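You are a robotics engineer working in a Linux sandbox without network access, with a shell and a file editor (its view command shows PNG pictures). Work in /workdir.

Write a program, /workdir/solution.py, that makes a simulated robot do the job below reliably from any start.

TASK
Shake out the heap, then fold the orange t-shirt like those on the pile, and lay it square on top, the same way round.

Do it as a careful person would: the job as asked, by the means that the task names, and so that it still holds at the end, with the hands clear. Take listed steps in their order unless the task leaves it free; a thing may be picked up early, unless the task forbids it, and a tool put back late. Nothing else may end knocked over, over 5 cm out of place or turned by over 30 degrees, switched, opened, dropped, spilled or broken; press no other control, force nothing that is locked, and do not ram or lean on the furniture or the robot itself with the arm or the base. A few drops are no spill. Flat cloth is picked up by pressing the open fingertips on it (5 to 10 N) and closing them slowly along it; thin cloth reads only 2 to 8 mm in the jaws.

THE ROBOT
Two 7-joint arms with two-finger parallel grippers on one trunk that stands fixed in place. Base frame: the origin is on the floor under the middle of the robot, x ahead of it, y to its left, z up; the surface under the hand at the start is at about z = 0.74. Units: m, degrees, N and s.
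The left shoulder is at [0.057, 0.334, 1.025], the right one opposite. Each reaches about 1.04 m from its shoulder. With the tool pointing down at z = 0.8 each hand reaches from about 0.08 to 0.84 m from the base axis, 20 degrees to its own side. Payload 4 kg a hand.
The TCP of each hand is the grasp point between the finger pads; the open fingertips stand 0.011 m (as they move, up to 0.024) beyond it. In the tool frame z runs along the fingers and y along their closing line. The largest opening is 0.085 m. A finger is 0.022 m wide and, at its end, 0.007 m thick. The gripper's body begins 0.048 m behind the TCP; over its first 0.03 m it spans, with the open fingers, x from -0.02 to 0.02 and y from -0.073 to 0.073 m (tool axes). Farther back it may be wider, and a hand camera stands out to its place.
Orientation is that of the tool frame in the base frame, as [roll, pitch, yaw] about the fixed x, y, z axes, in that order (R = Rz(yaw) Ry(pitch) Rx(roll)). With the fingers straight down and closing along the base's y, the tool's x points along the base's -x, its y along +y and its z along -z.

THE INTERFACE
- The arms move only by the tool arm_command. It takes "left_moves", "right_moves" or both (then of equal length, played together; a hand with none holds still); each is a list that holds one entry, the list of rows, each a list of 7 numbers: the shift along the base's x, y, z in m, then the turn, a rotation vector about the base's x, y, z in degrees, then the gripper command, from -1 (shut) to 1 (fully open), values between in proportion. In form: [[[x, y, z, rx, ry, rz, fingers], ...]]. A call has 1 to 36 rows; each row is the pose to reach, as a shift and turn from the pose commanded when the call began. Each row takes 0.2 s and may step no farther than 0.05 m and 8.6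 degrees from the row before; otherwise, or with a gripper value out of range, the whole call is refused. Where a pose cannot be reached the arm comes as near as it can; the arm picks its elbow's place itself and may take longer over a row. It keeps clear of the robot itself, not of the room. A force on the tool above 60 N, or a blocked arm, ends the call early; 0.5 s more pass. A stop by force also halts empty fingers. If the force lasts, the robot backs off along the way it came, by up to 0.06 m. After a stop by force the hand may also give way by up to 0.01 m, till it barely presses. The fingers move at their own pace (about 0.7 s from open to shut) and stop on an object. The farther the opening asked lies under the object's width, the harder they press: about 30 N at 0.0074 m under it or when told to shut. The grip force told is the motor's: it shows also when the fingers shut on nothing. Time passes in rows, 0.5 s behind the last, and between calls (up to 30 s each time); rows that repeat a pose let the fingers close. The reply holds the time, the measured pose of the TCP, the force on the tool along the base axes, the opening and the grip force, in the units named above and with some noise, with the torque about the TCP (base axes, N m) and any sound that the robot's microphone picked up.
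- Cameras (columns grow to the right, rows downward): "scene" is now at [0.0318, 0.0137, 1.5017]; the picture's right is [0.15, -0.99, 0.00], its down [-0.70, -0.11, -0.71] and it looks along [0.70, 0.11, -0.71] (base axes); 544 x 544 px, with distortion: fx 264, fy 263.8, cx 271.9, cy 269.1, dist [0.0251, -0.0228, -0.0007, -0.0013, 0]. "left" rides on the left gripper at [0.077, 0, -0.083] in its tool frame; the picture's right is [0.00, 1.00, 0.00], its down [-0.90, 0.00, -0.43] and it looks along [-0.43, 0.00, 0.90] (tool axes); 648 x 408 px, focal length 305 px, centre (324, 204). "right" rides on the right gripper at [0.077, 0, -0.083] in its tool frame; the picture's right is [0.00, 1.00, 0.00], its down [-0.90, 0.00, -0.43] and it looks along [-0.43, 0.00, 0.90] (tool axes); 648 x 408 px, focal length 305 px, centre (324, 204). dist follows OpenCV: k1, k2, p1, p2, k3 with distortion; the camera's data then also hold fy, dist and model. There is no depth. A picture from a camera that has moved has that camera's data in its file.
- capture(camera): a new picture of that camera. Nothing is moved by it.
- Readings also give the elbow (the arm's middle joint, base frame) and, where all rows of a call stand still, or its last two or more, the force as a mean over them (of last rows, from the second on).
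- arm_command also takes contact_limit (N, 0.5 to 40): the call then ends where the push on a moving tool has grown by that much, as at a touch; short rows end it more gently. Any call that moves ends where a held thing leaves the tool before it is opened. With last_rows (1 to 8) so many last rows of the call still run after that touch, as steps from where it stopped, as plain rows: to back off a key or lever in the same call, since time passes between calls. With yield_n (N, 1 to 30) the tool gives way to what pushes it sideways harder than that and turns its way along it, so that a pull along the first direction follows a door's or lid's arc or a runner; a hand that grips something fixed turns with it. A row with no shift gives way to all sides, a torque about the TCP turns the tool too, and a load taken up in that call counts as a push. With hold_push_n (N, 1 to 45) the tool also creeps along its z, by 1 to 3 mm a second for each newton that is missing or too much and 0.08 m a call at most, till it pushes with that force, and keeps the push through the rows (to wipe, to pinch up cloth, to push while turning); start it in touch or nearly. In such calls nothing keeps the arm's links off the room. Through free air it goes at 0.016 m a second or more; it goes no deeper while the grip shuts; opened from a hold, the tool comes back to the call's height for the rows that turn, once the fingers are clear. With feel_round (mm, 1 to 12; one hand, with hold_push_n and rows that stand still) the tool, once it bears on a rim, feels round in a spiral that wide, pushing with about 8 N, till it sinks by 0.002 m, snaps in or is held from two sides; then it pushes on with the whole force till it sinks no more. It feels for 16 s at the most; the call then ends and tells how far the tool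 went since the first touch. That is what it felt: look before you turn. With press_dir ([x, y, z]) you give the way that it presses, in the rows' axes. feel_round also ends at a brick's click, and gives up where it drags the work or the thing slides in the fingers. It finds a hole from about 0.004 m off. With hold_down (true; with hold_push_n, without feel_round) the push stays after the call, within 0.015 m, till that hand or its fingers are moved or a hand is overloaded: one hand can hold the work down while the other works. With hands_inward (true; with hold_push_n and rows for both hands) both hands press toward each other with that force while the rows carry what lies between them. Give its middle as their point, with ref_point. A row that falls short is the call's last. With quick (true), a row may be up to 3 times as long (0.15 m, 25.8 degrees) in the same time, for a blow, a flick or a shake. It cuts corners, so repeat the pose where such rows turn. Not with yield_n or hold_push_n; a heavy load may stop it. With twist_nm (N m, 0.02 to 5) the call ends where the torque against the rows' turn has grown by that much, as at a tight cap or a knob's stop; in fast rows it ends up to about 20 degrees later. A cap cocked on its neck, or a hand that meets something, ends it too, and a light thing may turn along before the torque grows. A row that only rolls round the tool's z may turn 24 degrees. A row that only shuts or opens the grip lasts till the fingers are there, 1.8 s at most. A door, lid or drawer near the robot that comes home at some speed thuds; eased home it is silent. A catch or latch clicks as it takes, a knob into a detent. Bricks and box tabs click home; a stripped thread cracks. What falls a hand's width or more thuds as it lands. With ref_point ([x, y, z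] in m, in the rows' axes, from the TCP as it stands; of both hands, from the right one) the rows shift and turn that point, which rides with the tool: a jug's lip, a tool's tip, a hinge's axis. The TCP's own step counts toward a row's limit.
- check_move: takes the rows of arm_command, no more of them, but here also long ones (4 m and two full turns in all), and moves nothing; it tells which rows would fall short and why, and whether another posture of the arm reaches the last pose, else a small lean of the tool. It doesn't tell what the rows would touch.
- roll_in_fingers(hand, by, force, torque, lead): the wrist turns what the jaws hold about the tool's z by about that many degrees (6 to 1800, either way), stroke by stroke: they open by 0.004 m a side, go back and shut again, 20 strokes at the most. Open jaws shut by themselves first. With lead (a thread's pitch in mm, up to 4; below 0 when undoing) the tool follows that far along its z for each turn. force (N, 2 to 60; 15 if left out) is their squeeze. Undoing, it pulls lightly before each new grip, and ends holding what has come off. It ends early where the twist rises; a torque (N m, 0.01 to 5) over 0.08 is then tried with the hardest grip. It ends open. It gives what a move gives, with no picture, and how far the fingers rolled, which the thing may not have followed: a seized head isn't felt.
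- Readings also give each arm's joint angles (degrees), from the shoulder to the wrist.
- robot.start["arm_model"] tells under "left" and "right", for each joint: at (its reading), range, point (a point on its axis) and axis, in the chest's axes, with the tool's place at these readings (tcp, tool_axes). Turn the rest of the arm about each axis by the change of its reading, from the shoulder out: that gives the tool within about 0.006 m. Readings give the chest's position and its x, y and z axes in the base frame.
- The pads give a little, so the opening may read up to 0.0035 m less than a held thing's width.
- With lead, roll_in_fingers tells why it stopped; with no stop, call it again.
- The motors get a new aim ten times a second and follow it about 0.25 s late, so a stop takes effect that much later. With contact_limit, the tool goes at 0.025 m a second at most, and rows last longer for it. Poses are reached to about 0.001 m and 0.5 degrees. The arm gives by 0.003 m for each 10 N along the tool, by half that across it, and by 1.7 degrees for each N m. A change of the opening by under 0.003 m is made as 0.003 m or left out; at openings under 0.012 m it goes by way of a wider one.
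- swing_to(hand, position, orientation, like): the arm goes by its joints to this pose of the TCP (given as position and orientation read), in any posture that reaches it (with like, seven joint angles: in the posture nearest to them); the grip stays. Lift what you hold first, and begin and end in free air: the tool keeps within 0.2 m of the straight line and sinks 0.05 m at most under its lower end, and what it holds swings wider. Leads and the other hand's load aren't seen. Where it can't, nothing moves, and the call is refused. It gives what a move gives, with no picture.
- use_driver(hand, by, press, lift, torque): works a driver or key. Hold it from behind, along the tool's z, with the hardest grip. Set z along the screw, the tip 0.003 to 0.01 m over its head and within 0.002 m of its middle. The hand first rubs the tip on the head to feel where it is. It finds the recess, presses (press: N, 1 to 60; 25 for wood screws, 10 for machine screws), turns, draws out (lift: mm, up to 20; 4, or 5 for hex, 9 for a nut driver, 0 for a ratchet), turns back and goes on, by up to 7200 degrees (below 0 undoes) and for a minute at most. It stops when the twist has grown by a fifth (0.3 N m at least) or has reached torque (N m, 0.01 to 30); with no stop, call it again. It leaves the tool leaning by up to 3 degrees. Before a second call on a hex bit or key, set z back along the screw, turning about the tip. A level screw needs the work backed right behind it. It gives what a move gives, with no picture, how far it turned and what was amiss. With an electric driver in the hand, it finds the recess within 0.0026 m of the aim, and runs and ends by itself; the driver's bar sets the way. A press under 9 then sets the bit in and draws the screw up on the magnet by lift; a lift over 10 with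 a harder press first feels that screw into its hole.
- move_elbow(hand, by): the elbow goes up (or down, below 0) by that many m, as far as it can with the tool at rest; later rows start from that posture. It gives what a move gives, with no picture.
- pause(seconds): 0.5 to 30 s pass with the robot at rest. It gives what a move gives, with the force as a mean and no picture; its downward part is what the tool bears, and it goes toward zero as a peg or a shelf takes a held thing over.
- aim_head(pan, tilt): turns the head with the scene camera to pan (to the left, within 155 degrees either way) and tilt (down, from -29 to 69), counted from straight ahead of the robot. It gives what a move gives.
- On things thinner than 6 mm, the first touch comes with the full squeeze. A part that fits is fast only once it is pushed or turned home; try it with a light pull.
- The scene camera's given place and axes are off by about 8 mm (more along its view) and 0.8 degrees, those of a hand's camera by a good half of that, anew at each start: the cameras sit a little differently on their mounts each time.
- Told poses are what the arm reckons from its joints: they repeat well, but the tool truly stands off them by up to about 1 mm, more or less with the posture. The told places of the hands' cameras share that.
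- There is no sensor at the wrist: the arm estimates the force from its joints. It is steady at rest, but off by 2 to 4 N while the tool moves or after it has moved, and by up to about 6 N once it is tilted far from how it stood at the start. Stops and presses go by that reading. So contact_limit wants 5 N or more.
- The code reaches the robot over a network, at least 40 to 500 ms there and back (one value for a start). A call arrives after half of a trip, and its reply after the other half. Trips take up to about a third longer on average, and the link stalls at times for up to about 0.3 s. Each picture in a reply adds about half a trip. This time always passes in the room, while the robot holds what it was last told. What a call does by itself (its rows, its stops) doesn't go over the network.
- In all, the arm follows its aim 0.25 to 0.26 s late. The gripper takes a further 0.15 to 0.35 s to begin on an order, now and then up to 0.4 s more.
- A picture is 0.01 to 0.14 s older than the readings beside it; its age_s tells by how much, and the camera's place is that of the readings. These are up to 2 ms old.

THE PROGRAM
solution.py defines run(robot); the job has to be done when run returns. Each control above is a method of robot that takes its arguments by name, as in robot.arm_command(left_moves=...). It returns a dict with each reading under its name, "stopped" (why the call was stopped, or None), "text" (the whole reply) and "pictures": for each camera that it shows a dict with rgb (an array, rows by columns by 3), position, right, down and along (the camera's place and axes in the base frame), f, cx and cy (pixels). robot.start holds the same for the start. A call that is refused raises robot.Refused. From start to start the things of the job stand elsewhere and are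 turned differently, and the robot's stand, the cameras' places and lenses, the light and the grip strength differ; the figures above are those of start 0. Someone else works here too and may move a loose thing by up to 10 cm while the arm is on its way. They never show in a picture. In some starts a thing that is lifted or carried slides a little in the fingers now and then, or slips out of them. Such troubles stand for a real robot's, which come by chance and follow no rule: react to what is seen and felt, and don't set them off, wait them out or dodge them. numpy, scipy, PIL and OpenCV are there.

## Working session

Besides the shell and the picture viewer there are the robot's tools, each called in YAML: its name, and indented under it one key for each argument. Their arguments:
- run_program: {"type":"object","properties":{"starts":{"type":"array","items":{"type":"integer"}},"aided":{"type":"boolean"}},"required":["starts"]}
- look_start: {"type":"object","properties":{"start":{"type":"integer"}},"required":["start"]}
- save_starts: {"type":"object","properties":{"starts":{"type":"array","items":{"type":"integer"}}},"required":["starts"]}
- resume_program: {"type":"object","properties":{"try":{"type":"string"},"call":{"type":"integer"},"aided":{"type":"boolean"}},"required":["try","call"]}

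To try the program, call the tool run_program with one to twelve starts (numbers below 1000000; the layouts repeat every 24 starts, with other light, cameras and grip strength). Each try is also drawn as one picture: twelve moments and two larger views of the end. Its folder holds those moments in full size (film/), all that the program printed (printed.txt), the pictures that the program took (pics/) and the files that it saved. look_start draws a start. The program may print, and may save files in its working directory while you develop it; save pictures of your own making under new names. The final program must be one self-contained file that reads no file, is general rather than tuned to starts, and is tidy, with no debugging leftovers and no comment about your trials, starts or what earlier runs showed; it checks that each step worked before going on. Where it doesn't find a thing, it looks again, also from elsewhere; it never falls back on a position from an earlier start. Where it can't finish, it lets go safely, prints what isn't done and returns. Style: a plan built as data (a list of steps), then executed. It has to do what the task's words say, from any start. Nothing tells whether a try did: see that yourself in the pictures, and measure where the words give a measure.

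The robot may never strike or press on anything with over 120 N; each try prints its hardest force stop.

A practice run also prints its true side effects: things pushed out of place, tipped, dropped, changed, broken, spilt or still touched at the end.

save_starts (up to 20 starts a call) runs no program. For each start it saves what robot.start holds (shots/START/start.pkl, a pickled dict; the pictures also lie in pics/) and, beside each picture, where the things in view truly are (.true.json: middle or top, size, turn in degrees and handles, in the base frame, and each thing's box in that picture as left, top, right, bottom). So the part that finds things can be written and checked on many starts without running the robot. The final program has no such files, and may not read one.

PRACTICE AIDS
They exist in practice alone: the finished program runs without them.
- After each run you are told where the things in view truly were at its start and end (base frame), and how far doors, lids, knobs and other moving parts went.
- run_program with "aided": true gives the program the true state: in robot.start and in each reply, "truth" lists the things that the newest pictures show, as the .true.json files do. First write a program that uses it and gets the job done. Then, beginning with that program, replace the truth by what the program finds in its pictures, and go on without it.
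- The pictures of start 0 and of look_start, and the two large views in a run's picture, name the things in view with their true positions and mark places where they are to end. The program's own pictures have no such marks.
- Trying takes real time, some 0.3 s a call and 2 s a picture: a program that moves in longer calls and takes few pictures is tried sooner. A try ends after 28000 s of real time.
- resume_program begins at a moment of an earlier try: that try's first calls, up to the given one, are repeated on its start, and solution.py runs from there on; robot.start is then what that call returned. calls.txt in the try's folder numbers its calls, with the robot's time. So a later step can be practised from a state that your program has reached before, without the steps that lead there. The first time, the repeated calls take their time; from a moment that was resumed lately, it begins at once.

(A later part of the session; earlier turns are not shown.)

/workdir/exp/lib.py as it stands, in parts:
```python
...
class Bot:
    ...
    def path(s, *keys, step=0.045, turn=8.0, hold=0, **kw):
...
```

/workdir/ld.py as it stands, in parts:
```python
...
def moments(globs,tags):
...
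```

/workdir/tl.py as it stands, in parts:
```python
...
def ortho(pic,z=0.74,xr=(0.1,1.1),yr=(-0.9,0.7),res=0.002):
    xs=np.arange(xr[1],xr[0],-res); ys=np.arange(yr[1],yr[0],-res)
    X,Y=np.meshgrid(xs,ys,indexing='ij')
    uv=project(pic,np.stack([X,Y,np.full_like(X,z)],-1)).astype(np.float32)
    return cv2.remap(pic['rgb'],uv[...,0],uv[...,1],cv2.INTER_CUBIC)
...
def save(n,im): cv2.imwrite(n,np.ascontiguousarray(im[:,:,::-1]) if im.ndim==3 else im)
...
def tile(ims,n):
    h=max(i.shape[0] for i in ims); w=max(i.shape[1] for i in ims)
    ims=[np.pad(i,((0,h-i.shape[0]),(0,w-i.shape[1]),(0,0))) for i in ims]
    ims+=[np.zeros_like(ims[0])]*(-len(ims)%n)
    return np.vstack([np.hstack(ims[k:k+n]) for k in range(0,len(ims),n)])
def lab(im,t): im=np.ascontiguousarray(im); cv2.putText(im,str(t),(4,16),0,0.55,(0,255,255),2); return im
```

View /workdir/view/b.png

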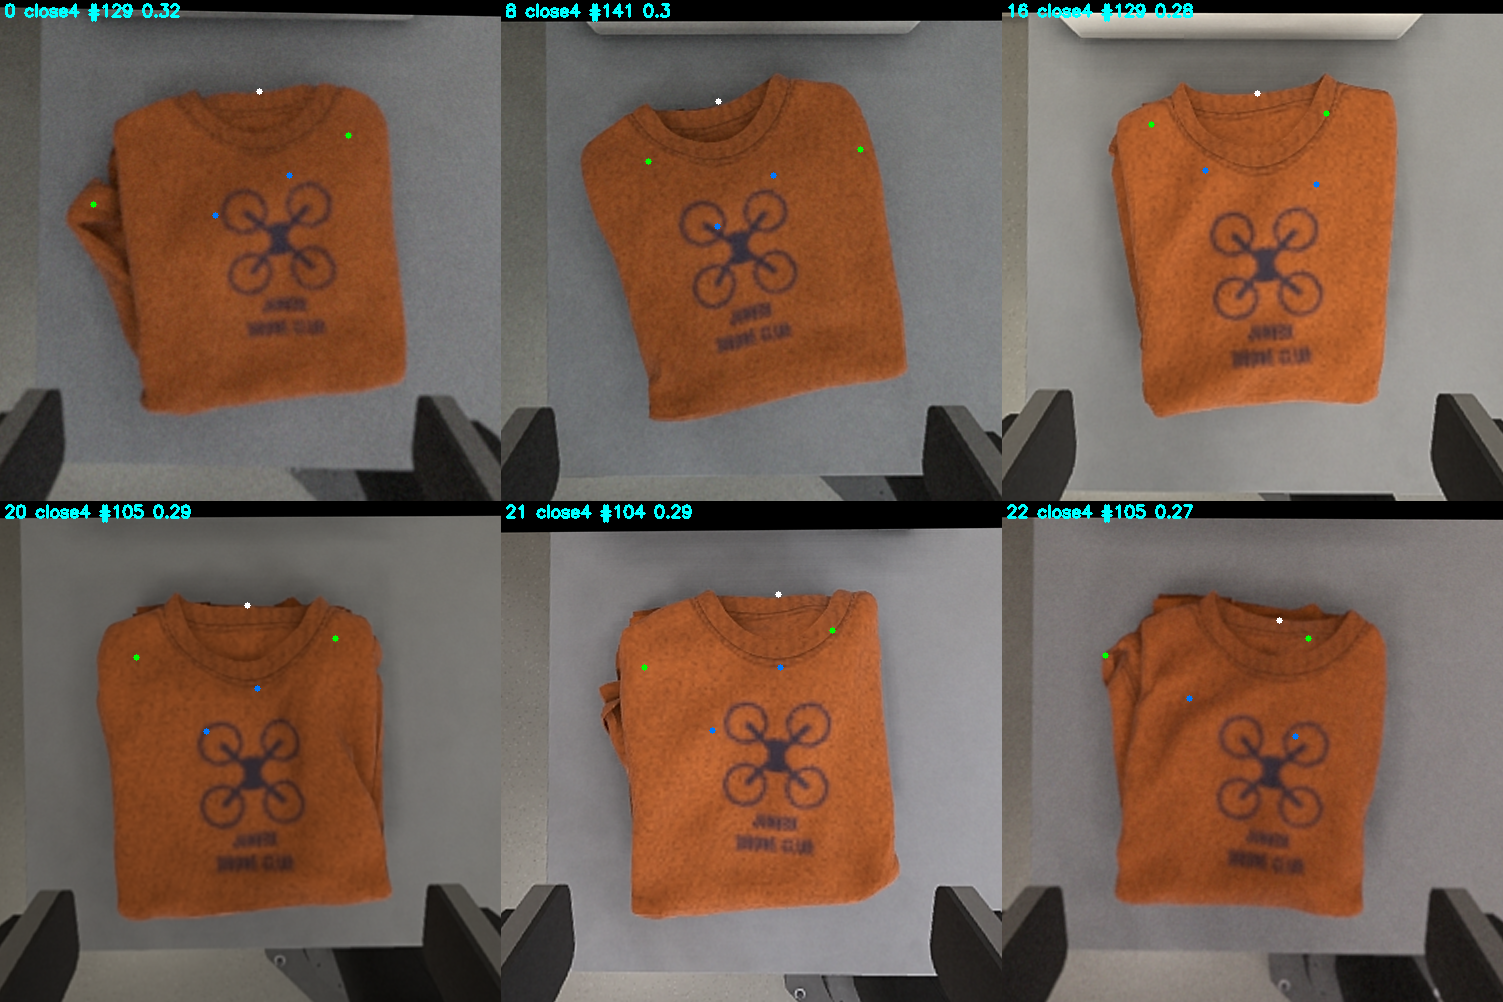

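View /workdir/view/a.png

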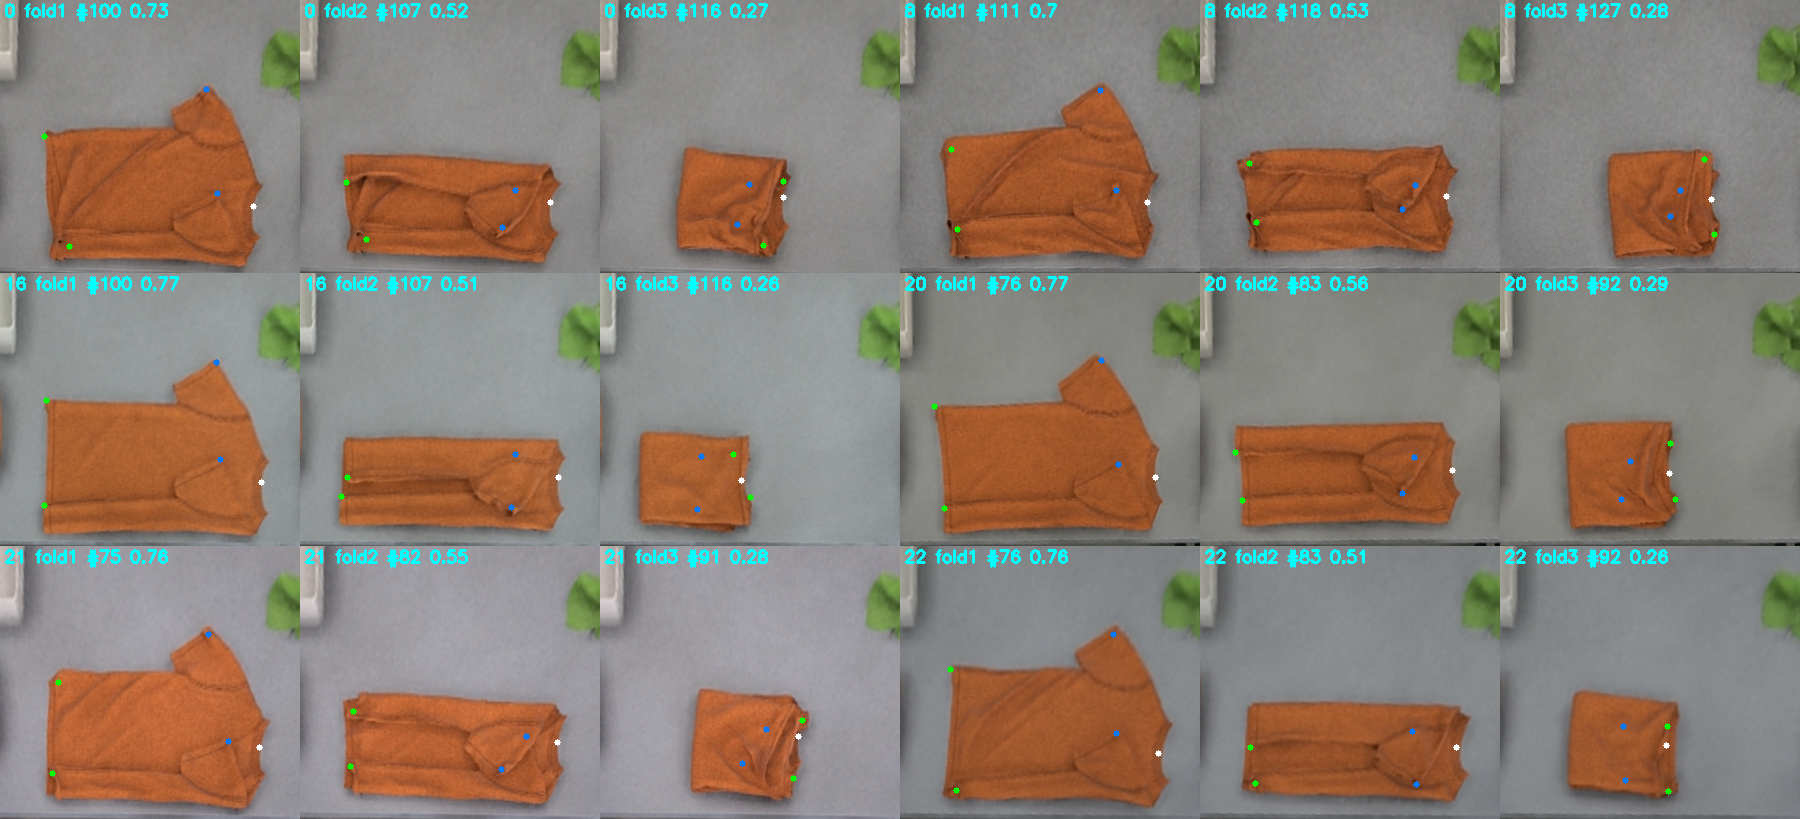

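```bash
cd /workdir; for s in 0 2 4 8 16 20 21 22; do echo == $s; awk '/fold_first_side/{p=1} p' runs/018_start$s/log.txt | grep -E 'closed|stretch|second|strip|half|packet|SETBACK' | head -11 | sed -e 's/\[ *[0-9]*s clk [0-9.]*\]//' | cut -c1-200; done
```

```text
== 0
 closed l:[0.338, -0.02, 0.768] F[0.2, 1.1, 9.1] g0.0065 r:[0.753, -0.02, 0.769] F[2.2, 0.9, 3.0] g0.0036 
 stretch 0.433 l:[0.596, 0.098, 1.253] F[-1.0, -0.9, 1.3] g0.0029 r:[0.596, -0.339, 1.253] F[1.8, 2.4, -0.1] g0.0036 
 == #99 fold_second_side l:[0.501, 0.452, 1.03] F[-1.0, 0.5, -0.2] g0.0851 r:[0.5, -0.45, 1.03] F[0.9, 0.4, 0.1] g0.0851 
second [ 0.3127 -0.131 ] -1.9092 0.0021 [array([0.589, 0.09 ]), array([ 0.6765, -0.2275])] [np.float64(0.26885157449051267), np.float64(0.3668304902047024)] collar 0.1110 False
 closed l:[0.582, 0.09, 0.768] F[-1.3, 0.6, 6.9] g0.0032 r:[0.669, -0.227, 0.767] F[0.1, 0.9, 5.2] g0.0040 
 == #106 fold_in_half l:[0.5, 0.452, 1.03] F[0.3, -0.3, -0.1] g0.0851 r:[0.5, -0.45, 1.03] F[-1.4, 0.2, 0.0] g0.0851 
strip [ 0.4256 -0.1167] -93.2825 0.2129 0.4503 0.0031 0.0171
 closed l:[0.359, 0.092, 0.773] F[-1.8, -1.4, 14.0] g0.0023 r:[0.519, 0.103, 0.77] F[-1.3, -0.6, 2.7] g0.0029 
half [np.float64(0.4365497616898431), np.float64(0.4572397807472241)] [np.float64(0.1621760844543372), np.float64(0.17456525931107064)] -0.0576 [np.float64(0.1927443491182098), np.float64(0.2010451933
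packet [ 0.4329 -0.0787] -96.1871 0.2111 0.2254 0.0156 pile [0.5033 0.3204] 9.3934 0.1996 0.2347
 closed l:[0.366, 0.022, 0.774] F[-1.1, -1.2, 15.6] g0.0072 r:[0.524, 0.012, 0.773] F[0.0, -0.4, 9.9] g0.0072 
== 2
 closed l:[0.301, -0.131, 0.769] F[-0.8, -1.0, 7.2] g0.0044 r:[0.685, -0.092, 0.767] F[-1.6, -0.2, 3.0] g0.0032 
 stretch 0.399 l:[0.551, -0.008, 1.253] F[-0.1, -3.1, 0.0] g0.0040 r:[0.552, -0.412, 1.253] F[-0.7, 1.8, -1.3] g0.0032 
 == #124 fold_second_side l:[0.5, 0.45, 1.029] F[0.4, -1.9, -0.4] g0.0852 r:[0.5, -0.533, 1.03] F[-2.2, 1.4, -1.7] g0.0852 
second [ 0.2665 -0.223 ] 0.8488 0.0018 [array([0.489 , 0.0122]), array([ 0.6255, -0.2982])] [np.float64(0.22595330141364375), np.float64(0.3578166093891203)] collar 0.1160 False
 SETBACK #125 the first side is not folded as it should be l:[0.5, 0.45, 1.029] F[0.4, -1.9, -0.4] g0.0852 r:[0.5, -0.533, 1.03] F[-2.2, 1.4, -1.7] g0.0852 
== 4
 closed l:[0.264, -0.081, 0.767] F[1.2, -1.4, 6.5] g0.0032 r:[0.683, -0.055, 0.766] F[-0.2, -0.9, 3.8] g0.0036 
 stretch 0.439 l:[0.525, 0.044, 1.252] F[0.8, -3.2, -0.5] g0.0023 r:[0.522, -0.398, 1.252] F[2.0, 2.2, 0.1] g0.0036 
 == #99 fold_second_side l:[0.502, 0.451, 1.029] F[2.8, -0.8, 0.0] g0.0852 r:[0.5, -0.501, 1.029] F[0.0, -0.2, 0.7] g0.0852 
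second [ 0.2551 -0.2189] -5.3322 0.0006 [array([ 0.5979, -0.0777]), array([ 0.6015, -0.3247])] [np.float64(0.32825876957002265), np.float64(0.3547901280022786)] collar 0.1030 False
 SETBACK #100 the first side is not folded as it should be l:[0.502, 0.451, 1.029] F[2.8, -0.8, 0.0] g0.0852 r:[0.5, -0.501, 1.029] F[0.0, -0.2, 0.7] g0.0852 
 closed l:[0.59, -0.065, 0.765] F[1.4, -1.3, 6.3] g0.0023 r:[0.51, -0.402, 0.766] F[0.1, 0.0, 8.0] g0.0048 
 stretch 0.412 l:[0.524, 0.036, 1.31] F[0.5, -2.8, 0.2] g0.0023 r:[0.519, -0.39, 1.311] F[0.0, 2.3, 1.7] g0.0029 
 closed l:[0.546, 0.0, 0.766] F[-1.2, 1.0, 5.5] g0.0036 r:[0.543, -0.34, 0.766] F[0.3, -0.4, 7.6] g0.0032 
 stretch 0.412 l:[0.522, 0.036, 1.311] F[1.1, -2.4, -1.1] g0.0036 r:[0.519, -0.39, 1.311] F[-0.1, 0.6, -0.3] g0.0032 
== 8
 closed l:[0.347, 0.045, 0.768] F[0.1, 1.4, 10.0] g0.0051 r:[0.743, 0.065, 0.769] F[-2.3, -1.5, 2.3] g0.0051 
 stretch 0.413 l:[0.6, 0.135, 1.252] F[-0.1, -0.8, -0.2] g0.0033 r:[0.601, -0.281, 1.254] F[-0.2, -0.2, -1.0] g0.0027 
 == #110 fold_second_side l:[0.501, 0.45, 1.03] F[-0.4, 2.3, 2.5] g0.0852 r:[0.501, -0.45, 1.03] F[-1.2, -1.2, 1.2] g0.0849 
second [ 0.3284 -0.077 ] 2.0826 0.0024 [array([0.585 , 0.1403]), array([ 0.6875, -0.1604])] [np.float64(0.2643875248540861), np.float64(0.35584525872523814)] collar 0.1090 False
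 closed l:[0.578, 0.138, 0.767] F[0.3, -0.3, 8.9] g0.0024 r:[0.68, -0.161, 0.766] F[-1.8, -2.3, 2.8] g0.0024 
 == #117 fold_in_half l:[0.501, 0.45, 1.03] F[0.3, -0.7, 1.6] g0.0852 r:[0.5, -0.45, 1.031] F[-2.5, -1.0, 1.6] g0.0852 
strip [ 0.4476 -0.068 ] -89.0071 0.2184 0.4411 0.0035 0.0201
 closed l:[0.365, 0.14, 0.77] F[0.6, -0.9, 10.4] g0.0039 r:[0.525, 0.167, 0.768] F[-1.2, -1.2, 4.7] g0.0024 
half [np.float64(0.43857278759537854), np.float64(0.46106940898153526)] [np.float64(0.2218967469296797), np.float64(0.20563760222848118)] -0.0122 [np.float64(0.18044321524477927), np.float64(0.2191989
packet [ 0.4354 -0.0987] -87.5775 0.2251 0.2248 0.0116 pile [0.5136 0.3739] 13.6831 0.1967 0.2292
 closed l:[0.353, -0.009, 0.771] F[-0.1, -1.0, 11.2] g0.0072 r:[0.512, 0.005, 0.773] F[-1.8, -2.4, 9.9] g0.0084 
== 16
 closed l:[0.508, -0.052, 0.767] F[-1.5, -0.3, 6.0] g0.0044 r:[0.544, -0.478, 0.767] F[1.5, -0.2, 6.3] g0.0048 
 stretch 0.441 l:[0.543, -0.043, 1.252] F[-0.7, -1.9, 0.4] g0.0041 r:[0.544, -0.488, 1.253] F[2.8, 0.5, -1.0] g0.0032 
 == #99 fold_second_side l:[0.5, 0.45, 1.03] F[-0.9, 0.8, 1.4] g0.0852 r:[0.5, -0.59, 1.03] F[-0.4, 0.4, 0.2] g0.0852 
second [ 0.264  -0.2812] -0.0000 0.0011 [array([ 0.55, -0.06]), array([ 0.618, -0.384])] [np.float64(0.28600000000000003), np.float64(0.3540000000000001)] collar 0.0950 False
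 closed l:[0.542, -0.061, 0.766] F[-1.0, -0.1, 5.9] g0.0027 r:[0.611, -0.383, 0.766] F[1.2, 0.0, 5.1] g0.0032 
 == #106 fold_in_half l:[0.5, 0.45, 1.03] F[0.4, -0.9, 1.9] g0.0852 r:[0.5, -0.59, 1.03] F[0.8, -3.6, 0.3] g0.0852 
strip [ 0.3698 -0.2686] -91.0933 0.1902 0.4717 0.0018 0.0106
 closed l:[0.295, -0.034, 0.768] F[0.0, -0.3, 5.5] g0.0024 r:[0.455, -0.042, 0.769] F[-0.2, 0.6, 4.5] g0.0024 
half [np.float64(0.4716049691813177), np.float64(0.4681056063826766)] [np.float64(0.23890293609279645), np.float64(0.24334862174538588)] 0.0151 [np.float64(0.2238278120076124), np.float64(0.2158827635
packet [ 0.3707 -0.143 ] -93.2575 0.1988 0.2313 0.0133 pile [0.4727 0.1605] 2.2606 0.2028 0.2330
 closed l:[0.297, -0.043, 0.77] F[-1.7, -1.4, 10.3] g0.0060 r:[0.458, -0.039, 0.772] F[-1.9, -1.4, 8.8] g0.0060 
== 20
 closed l:[0.326, -0.09, 0.766] F[-0.1, -0.2, 5.4] g0.0060 r:[0.745, -0.114, 0.768] F[-2.1, -0.4, 5.9] g0.0041 
 stretch 0.438 l:[0.601, 0.047, 1.252] F[-0.7, -0.5, 0.0] g0.0032 r:[0.602, -0.395, 1.253] F[0.6, 1.5, -1.4] g0.0036 
 == #75 fold_second_side l:[0.502, 0.45, 1.03] F[-1.0, 1.8, 0.7] g0.0852 r:[0.499, -0.498, 1.029] F[-0.7, 1.4, -0.9] g0.0852 
second [ 0.3291 -0.177 ] 1.2730 0.0018 [array([0.596 , 0.0561]), array([ 0.693 , -0.2543])] [np.float64(0.27202118348115856), np.float64(0.36206561969785883)] collar 0.1080 False
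 closed l:[0.59, 0.056, 0.766] F[-2.0, 0.2, 6.7] g0.0024 r:[0.686, -0.255, 0.768] F[-3.4, 0.6, 7.9] g0.0024 
 == #82 fold_in_half l:[0.501, 0.451, 1.03] F[0.3, -0.6, 1.7] g0.0852 r:[0.5, -0.499, 1.029] F[-0.8, 0.8, 0.5] g0.0848 
strip [ 0.4467 -0.1687] -88.6035 0.2124 0.4617 0.0024 0.0134
 closed l:[0.363, 0.053, 0.769] F[0.4, -0.3, 6.4] g0.0036 r:[0.522, 0.07, 0.77] F[-1.1, -1.8, 5.9] g0.0024 
half [np.float64(0.4611555278892428), np.float64(0.46415463677179386)] [np.float64(0.22970327716395914), np.float64(0.21828295578116455)] -0.0020 [np.float64(0.20544536719784548), np.float64(0.2198647
packet [ 0.4426 -0.1083] -88.5332 0.2262 0.2239 0.0098 pile [0.4854 0.2531] 2.8226 0.1996 0.2277
 closed l:[0.363, -0.014, 0.772] F[-0.4, 1.4, 13.8] g0.0071 r:[0.521, -0.006, 0.774] F[-1.9, -0.9, 11.7] g0.0071 
== 21
 closed l:[0.369, 0.005, 0.766] F[0.2, 0.7, 4.4] g0.0041 r:[0.785, 0.01, 0.768] F[-0.9, 1.3, 1.6] g0.0041 
 stretch 0.434 l:[0.641, 0.113, 1.252] F[-0.3, -0.4, 1.1] g0.0020 r:[0.642, -0.326, 1.252] F[-0.6, 1.0, -0.1] g0.0027 
 == #74 fold_second_side l:[0.5, 0.45, 1.03] F[-0.3, 1.6, 0.7] g0.0852 r:[0.5, -0.45, 1.03] F[0.2, 2.6, -2.3] g0.0848 
second [ 0.3699 -0.124 ] -3.0529 0.0020 [array([0.658 , 0.0833]), array([ 0.7341, -0.213 ])] [np.float64(0.2766980608892175), np.float64(0.3684077219908291)] collar 0.1270 False
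 closed l:[0.651, 0.082, 0.768] F[-1.3, 0.4, 7.4] g0.0024 r:[0.726, -0.212, 0.766] F[-1.6, 2.6, 4.3] g0.0027 
 == #81 fold_in_half l:[0.5, 0.45, 1.03] F[0.5, 0.6, 1.0] g0.0852 r:[0.5, -0.45, 1.03] F[-0.9, 0.9, -0.2] g0.0852 
strip [ 0.4852 -0.1111] -93.4533 0.2170 0.4640 0.0026 0.0115
 closed l:[0.42, 0.116, 0.77] F[-0.6, -0.4, 9.1] g0.0015 r:[0.579, 0.119, 0.768] F[-0.1, 0.8, 2.6] g0.0024 
half [np.float64(0.45486221783145403), np.float64(0.48380955975438816)] [np.float64(0.16822269325151598), np.float64(0.1874262544262357)] -0.0482 [np.float64(0.21446399841881386), np.float64(0.2242077
packet [ 0.4909 -0.0966] -95.3810 0.2167 0.2261 0.0170 pile [0.5579 0.326 ] 4.9077 0.1987 0.2315
 closed l:[0.422, 0.005, 0.774] F[-0.9, -1.1, 14.4] g0.0065 r:[0.581, -0.004, 0.773] F[-0.3, 1.6, 8.0] g0.0060 
== 22
 closed l:[0.372, -0.077, 0.766] F[-0.5, -1.4, 0.0] g0.0033 r:[0.802, -0.095, 0.769] F[1.0, 0.2, 4.0] g0.0033 
 stretch 0.445 l:[0.642, 0.053, 1.252] F[1.4, 0.5, -5.8] g0.0033 r:[0.645, -0.396, 1.253] F[0.3, 0.7, 0.6] g0.0027 
 == #75 fold_second_side l:[0.5, 0.45, 1.03] F[-0.8, -1.8, -1.5] g0.0852 r:[0.5, -0.494, 1.03] F[0.6, 1.3, 0.3] g0.0849 
second [ 0.378  -0.1935] -0.0000 0.0020 [array([0.666, 0.022]), array([ 0.744, -0.296])] [np.float64(0.28800000000000003), np.float64(0.366)] collar 0.1000 False
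 closed l:[0.658, 0.022, 0.766] F[0.4, 0.5, 2.5] g0.0027 r:[0.737, -0.296, 0.767] F[-0.2, 1.1, 6.6] g0.0024 
 == #82 fold_in_half l:[0.5, 0.45, 1.03] F[1.0, -0.1, -1.9] g0.0852 r:[0.5, -0.494, 1.03] F[1.9, 2.3, 1.4] g0.0852 
strip [ 0.4836 -0.1805] -91.7528 0.1994 0.4714 0.0022 0.0137
 closed l:[0.411, 0.054, 0.769] F[2.0, -2.0, 0.6] g0.0024 r:[0.571, 0.043, 0.77] F[0.7, 1.3, 5.6] g0.0024 
half [np.float64(0.47170760657831423), np.float64(0.4777557791644016)] [np.float64(0.19257707875488655), np.float64(0.20670468329923558)] -0.0264 [np.float64(0.22877140885048872), np.float64(0.2206919
packet [ 0.4918 -0.1121] -95.2085 0.2064 0.2293 0.0131 pile [0.5392 0.2589] -4.2337 0.1997 0.2298
 closed l:[0.422, -0.009, 0.773] F[3.4, 0.1, 5.1] g0.0069 r:[0.582, -0.018, 0.772] F[-0.6, -0.2, 12.0] g0.0072 
```

```bash
cd /workdir; python vw.py '018_start0,018_start2,018_start4,018_start5,018_start8' laid,fold1 8 0.0028; cp view/a.png view/b.png;  python vw.py '018_start13,018_start14,018_start16,018_start18,018_start20,018_start21,018_start22' laid 8 0.0028
```

```text
(no output)
```

View /workdir/view/b.png

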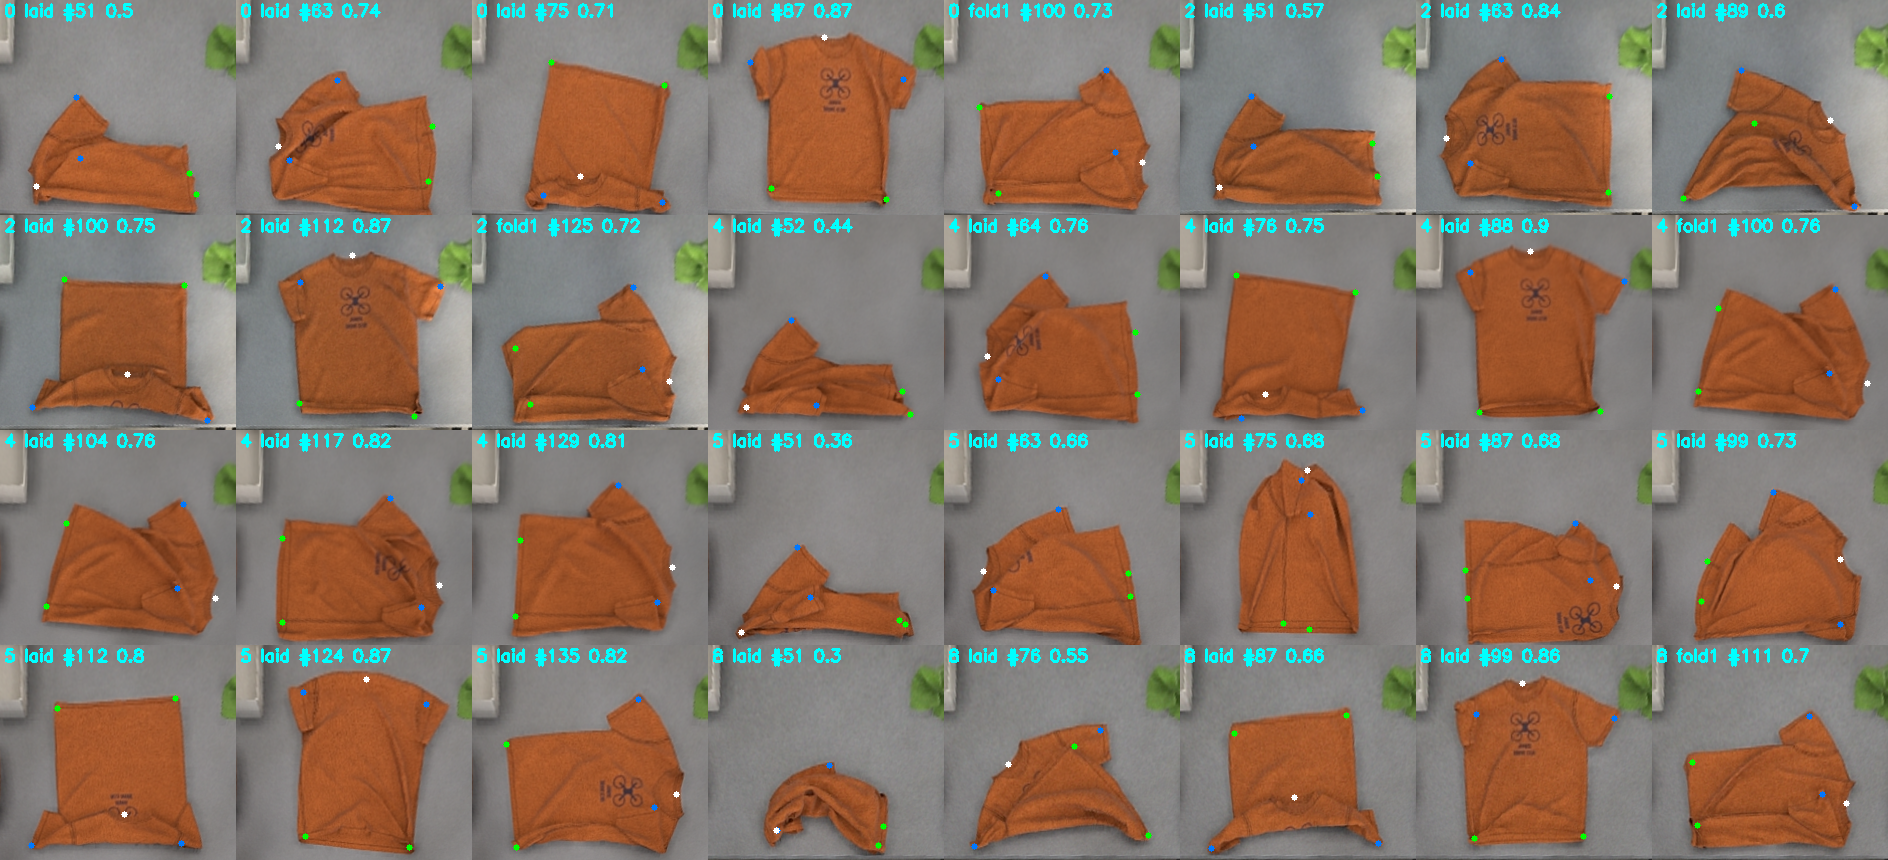

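View /workdir/view/a.png

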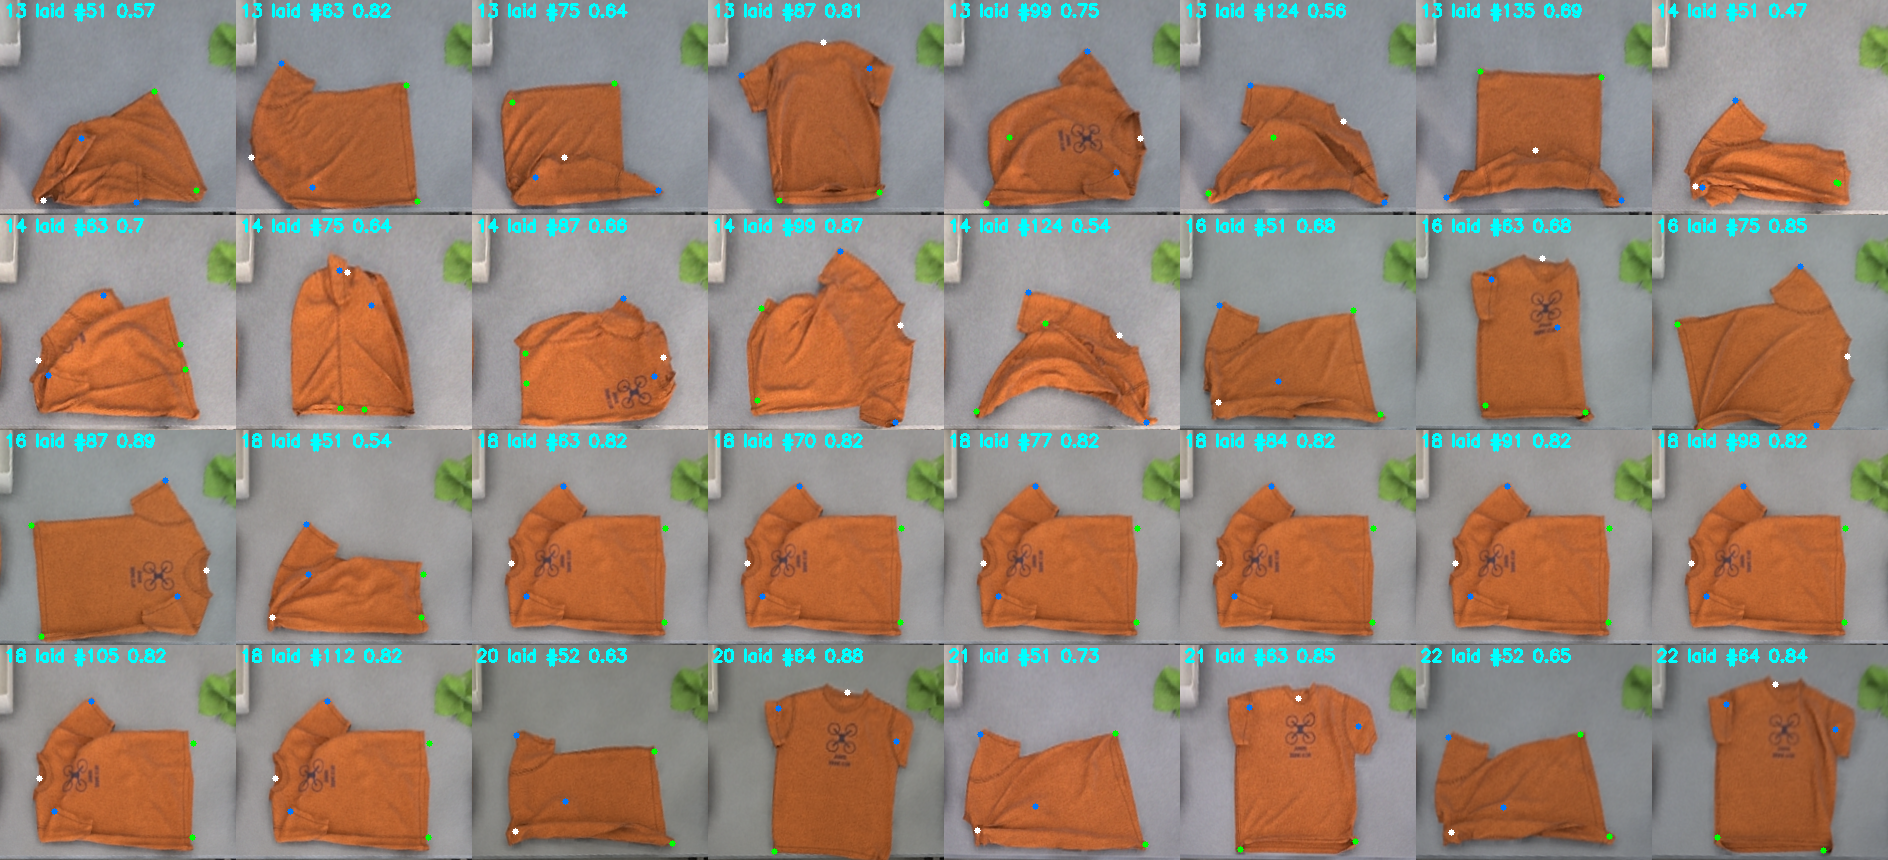

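```bash
cd /workdir; cat ld.py; cat > /tmp/h1.py <<'EOF'
import sys; sys.path.insert(0,'/workdir')
from ld import *
from tl import *
want={'018.0#87','018.2#112','018.4#88','018.8#99','018.20#64','018.21#63','018.22#64','018.5#124','018.13#87','018.16#63'}
ims=[]
for n,J,p,T in moments('018_*','laid'):
    if n in want:
        xr=(J['near']-0.05,J['near']+0.15); yr=(J['middle']-.22,J['middle']+.22); r=0.0007
        im=ortho(p,0.745,xr,yr,r)
        for q in T['own_corners'][:2]: cv2.circle(im,(int((yr[1]-q[1])/r),int((xr[1]-q[0])/r)),3,(0,255,0),-1)
        ims.append(lab(im,n))
save('/workdir/view/a.png',tile(ims,3))
EOF
python /tmp/h1.py; grep -n -E '#(64|71|72) ' runs/018_start18/text.txt | cut -c1-900; grep -E 'SETBACK' runs/018_start18/log.txt | head -3; sed -n '/tips/,/SETBACK/p' runs/018_start2/log.txt | sed -n '8,16p'
```

```text
"""offline loader: shirts(runglob, tag) yields (name, job-like, picture, truth)"""
import sys,re,glob,pickle,os; sys.path.insert(0,'/workdir')
from tl import *
for f in 'a_motion b_vision c_find'.split(): exec(open(f'/workdir/src/{f}.py').read())
def moments(globs,tags):
    runs=[d for g in globs.split(',') for d in sorted(glob.glob('/workdir/runs/'+g),key=lambda d:int(re.search(r'start(\d+)',d).group(1)))]
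    for d in runs:
        if not os.path.exists(d+'/job.pkl'): continue
        J=pickle.load(open(d+'/job.pkl','rb')); L=open(d+'/log.txt').read().split('\n')
        allp=sorted(f for f in glob.glob(d+'/pics/*.png') if not os.path.basename(f).startswith('000'))
        for i,l in enumerate(L):
            m=re.search(r'\] #(\d+) pic(\d+) (\w+)',l)
            if m and m.group(3) in tags.split(','):
                f=allp[int(m.group(2))-1+(not glob.glob(d+'/pics/000*'))]; cam=f[:-4].split('_')[-1]
                p=dict(remounted(load(f),J['mounts'][cam]),camera=cam)
                T=eval(L[i+1][6:]) if L[i+1].startswith('    T') else {}
                yield f"{d.split('/')[-1].replace('_start','.')}#{m.group(1)}",J,p,T
def shirt_in(J,p,h=0.004):
    b=J['pile']; pile=Box(b['centre'],b['up'],b['width'],b['length'])
    return [q for q in patches(top_view(p,h),without=pile,least=0.002) if abs(q.centre[1]-J['middle'])<0.5][0]
def draw(name,J,p,T,pts=(),r=0.002,lines=()):
    xr=(J['near']-0.06,J['near']+0.58); yr=(J['middle']-.33,J['middle']+.33); im=ortho(p,0.744,xr,yr,r)
    px=lambda q:(int((yr[1]-q[1])/r),int((xr[1]-q[0])/r))
    if T: cv2.circle(im,px(T['neck']),2,(255,255,255),-1)
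    for l in lines: cv2.polylines(im,[np.int32([px(q) for q in l])],False,(0,255,255),1)
    for k,q in enumerate(pts): cv2.circle(im,px(q),3,[(0,255,0),(0,120,255),(255,255,0),(255,0,255),(0,0,0)][k%5],-1)
    return lab(im,name)
45:#64 arm_command clock: 169.9 | left_position: [0.3911, -0.0715, 0.9079] | left_orientation: [174.9, 10.0, 57.7] | left_joint angles: [18.3, 39.0, -44.7, 91.3, 24.2, 52.2, -125.9] | left_elbow: [0.31, 0.2549, 1.3549] | left hand out of reach, approached as far as the arm can: row 13 (row 13: the arm would meet the other arm; short by 0.021 m and 2.0 degrees) | right_position: [0.407, -0.1443, 0.9024] | right_orientation: [-176.6, -3.9, 55.8] | right_joint angles: [-23.6, 52.0, -85.2, 109.1, 52.8, 69.8, -22.5] | right_elbow: [0.356, -0.472, 1.2891] | right hand out of reach, approached as far as the arm can: row 13 (row 13: the arm would meet the other arm; short by 0.01 m and 2.0 degrees) | left joints allow a turn about the tool's z of: [330.0, -20.0] | right joints allow a turn about the tool's z of: [10.0, -220.0]
51:#71 arm_command clock: 189.0 | left_position: [0.3912, -0.056, 0.9115] | left_orientation: [178.0, 6.6, 54.1] | left_joint angles: [20.9, 38.5, -41.2, 88.4, 22.0, 58.3, -120.0] | left_elbow: [0.3038, 0.244, 1.357] | left hand out of reach, approached as far as the arm can: row 13 (row 13: the arm would meet the other arm; short by 0.026 m and 3.0 degrees) | right_position: [0.4085, -0.154, 0.9105] | right_orientation: [-179.8, 0.1, 54.2] | right_joint angles: [-16.7, 37.5, -66.7, 107.1, 38.9, 62.4, -11.1] | right_elbow: [0.2981, -0.411, 1.3622] | right hand out of reach, approached as far as the arm can: row 13 (row 13: the arm would meet the other arm; short by 0.01 m and 2.0 degrees) | left joints allow a turn about the tool's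 z of: [330.0, -120.0] | right joints allow a turn about the tool's z of: [270.0, -220.0] | stops so far: 1, the hardest at 60 N | stopped in row 14 (right han
52:#72 arm_command clock: 190.6 | left_position: [0.3912, -0.0564, 0.9137] | left_orientation: [178.1, 6.4, 54.1] | left_joint angles: [21.2, 38.4, -41.1, 87.9, 21.9, 59.0, -119.9] | left_elbow: [0.3028, 0.2429, 1.3569] | right_position: [0.409, -0.1538, 0.9133] | right_orientation: [-179.8, 0.1, 54.1] | right_joint angles: [-16.9, 37.2, -66.9, 106.9, 38.6, 62.8, -10.9] | right_elbow: [0.2959, -0.4111, 1.3628] | left joints allow a turn about the tool's z of: [330.0, -120.0] | right joints allow a turn about the tool's z of: [270.0, -220.0] | stops so far: 1, the hardest at 60 N
[ 1372s clk 169.9] SETBACK #64 the left hand fell short l:[0.391, -0.072, 0.908] F[-6.0, 24.6, 2.2] g0.0352 r:[0.407, -0.144, 0.902] F[2.9, -24.7, -2.9] g0.0352 
[ 1400s clk 189.0] SETBACK #71 stopped in row 14 (right hand): the force on the tool passed its limit at 60 N (the readings are from after the stop) (hand on the other arm); the commanded pose is now the measured one l:[0.391, -0.056, 0.912] F[-0.6, -0.6, -0.8] g0.0348 r:[0.408, -0.154, 0.91] F[-0.4, 0.2, 1.1] g0.0352 stopped in row 14 (right hand): the force on the tool passed
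[ 1430s clk 207.3] SETBACK #78 the left hand fell short l:[0.392, -0.065, 0.909] F[-5.9, 20.5, 0.2] g0.0352 r:[0.409, -0.141, 0.903] F[2.9, -22.1, -2.0] g0.0352 
    T {'corners': [[0.259, -0.425, 0.742], [0.602, -0.426, 0.742], [0.643, -0.062, 0.745], [0.293, -0.001, 0.754]], 'top_z': 0.769, 'own_corners': [[0.3, -0.422, 0.745], [0.569, -0.427, 0.742], [0.672, -0.123, 0.741], [0.38, -0.038, 0.752]], 'lies_open': 0.84, 'neck': [0.452, 0.03, 0.743]}
layout 84.0000 0.1533 [ 0.476 -0.092]
   seam 0.0055 0.4862 0.1412 0.1757 0.1304
tips 180 [(array([ 0.3066, -0.0114]), array([-0.5252, -0.851 ])), (array([ 0.6581, -0.1105]), array([-0.3189,  0.9478]))] 0.3652
[ 1387s clk 164.2] down l:[0.308, -0.012, 0.763] F[-2.0, -0.6, 6.7] g0.0500 r:[0.658, -0.111, 0.765] F[-2.5, -1.9, 2.3] g0.0400 
[ 1426s clk 166.3] closed l:[0.307, -0.013, 0.767] F[-1.9, -2.4, 8.7] g0.0056 r:[0.659, -0.111, 0.767] F[-2.3, 1.4, 2.6] g0.0040 
[ 1676s clk 177.6] SETBACK #68 the cloth slipped out of the fingers l:[0.554, 0.02, 1.299] F[-1.5, -0.7, -0.4] g0.0000 r:[0.548, -0.442, 1.301] F[-0.7, 1.6, -0.1] g0.0040 stopped in row 6 (right hand): the force on the tool changed
tips 180 [(array([ 0.6294, -0.1313]), array([-0.5232,  0.8522])), (array([ 0.2673, -0.4517]), array([ 0.9715, -0.237 ]))] 0.4835
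[ 2476s clk 239.7] down l:[0.627, -0.134, 0.767] F[0.2, -3.0, 3.4] g0.0404 r:[0.267, -0.451, 0.764] F[-1.3, 1.4, 2.3] g0.0400 
```

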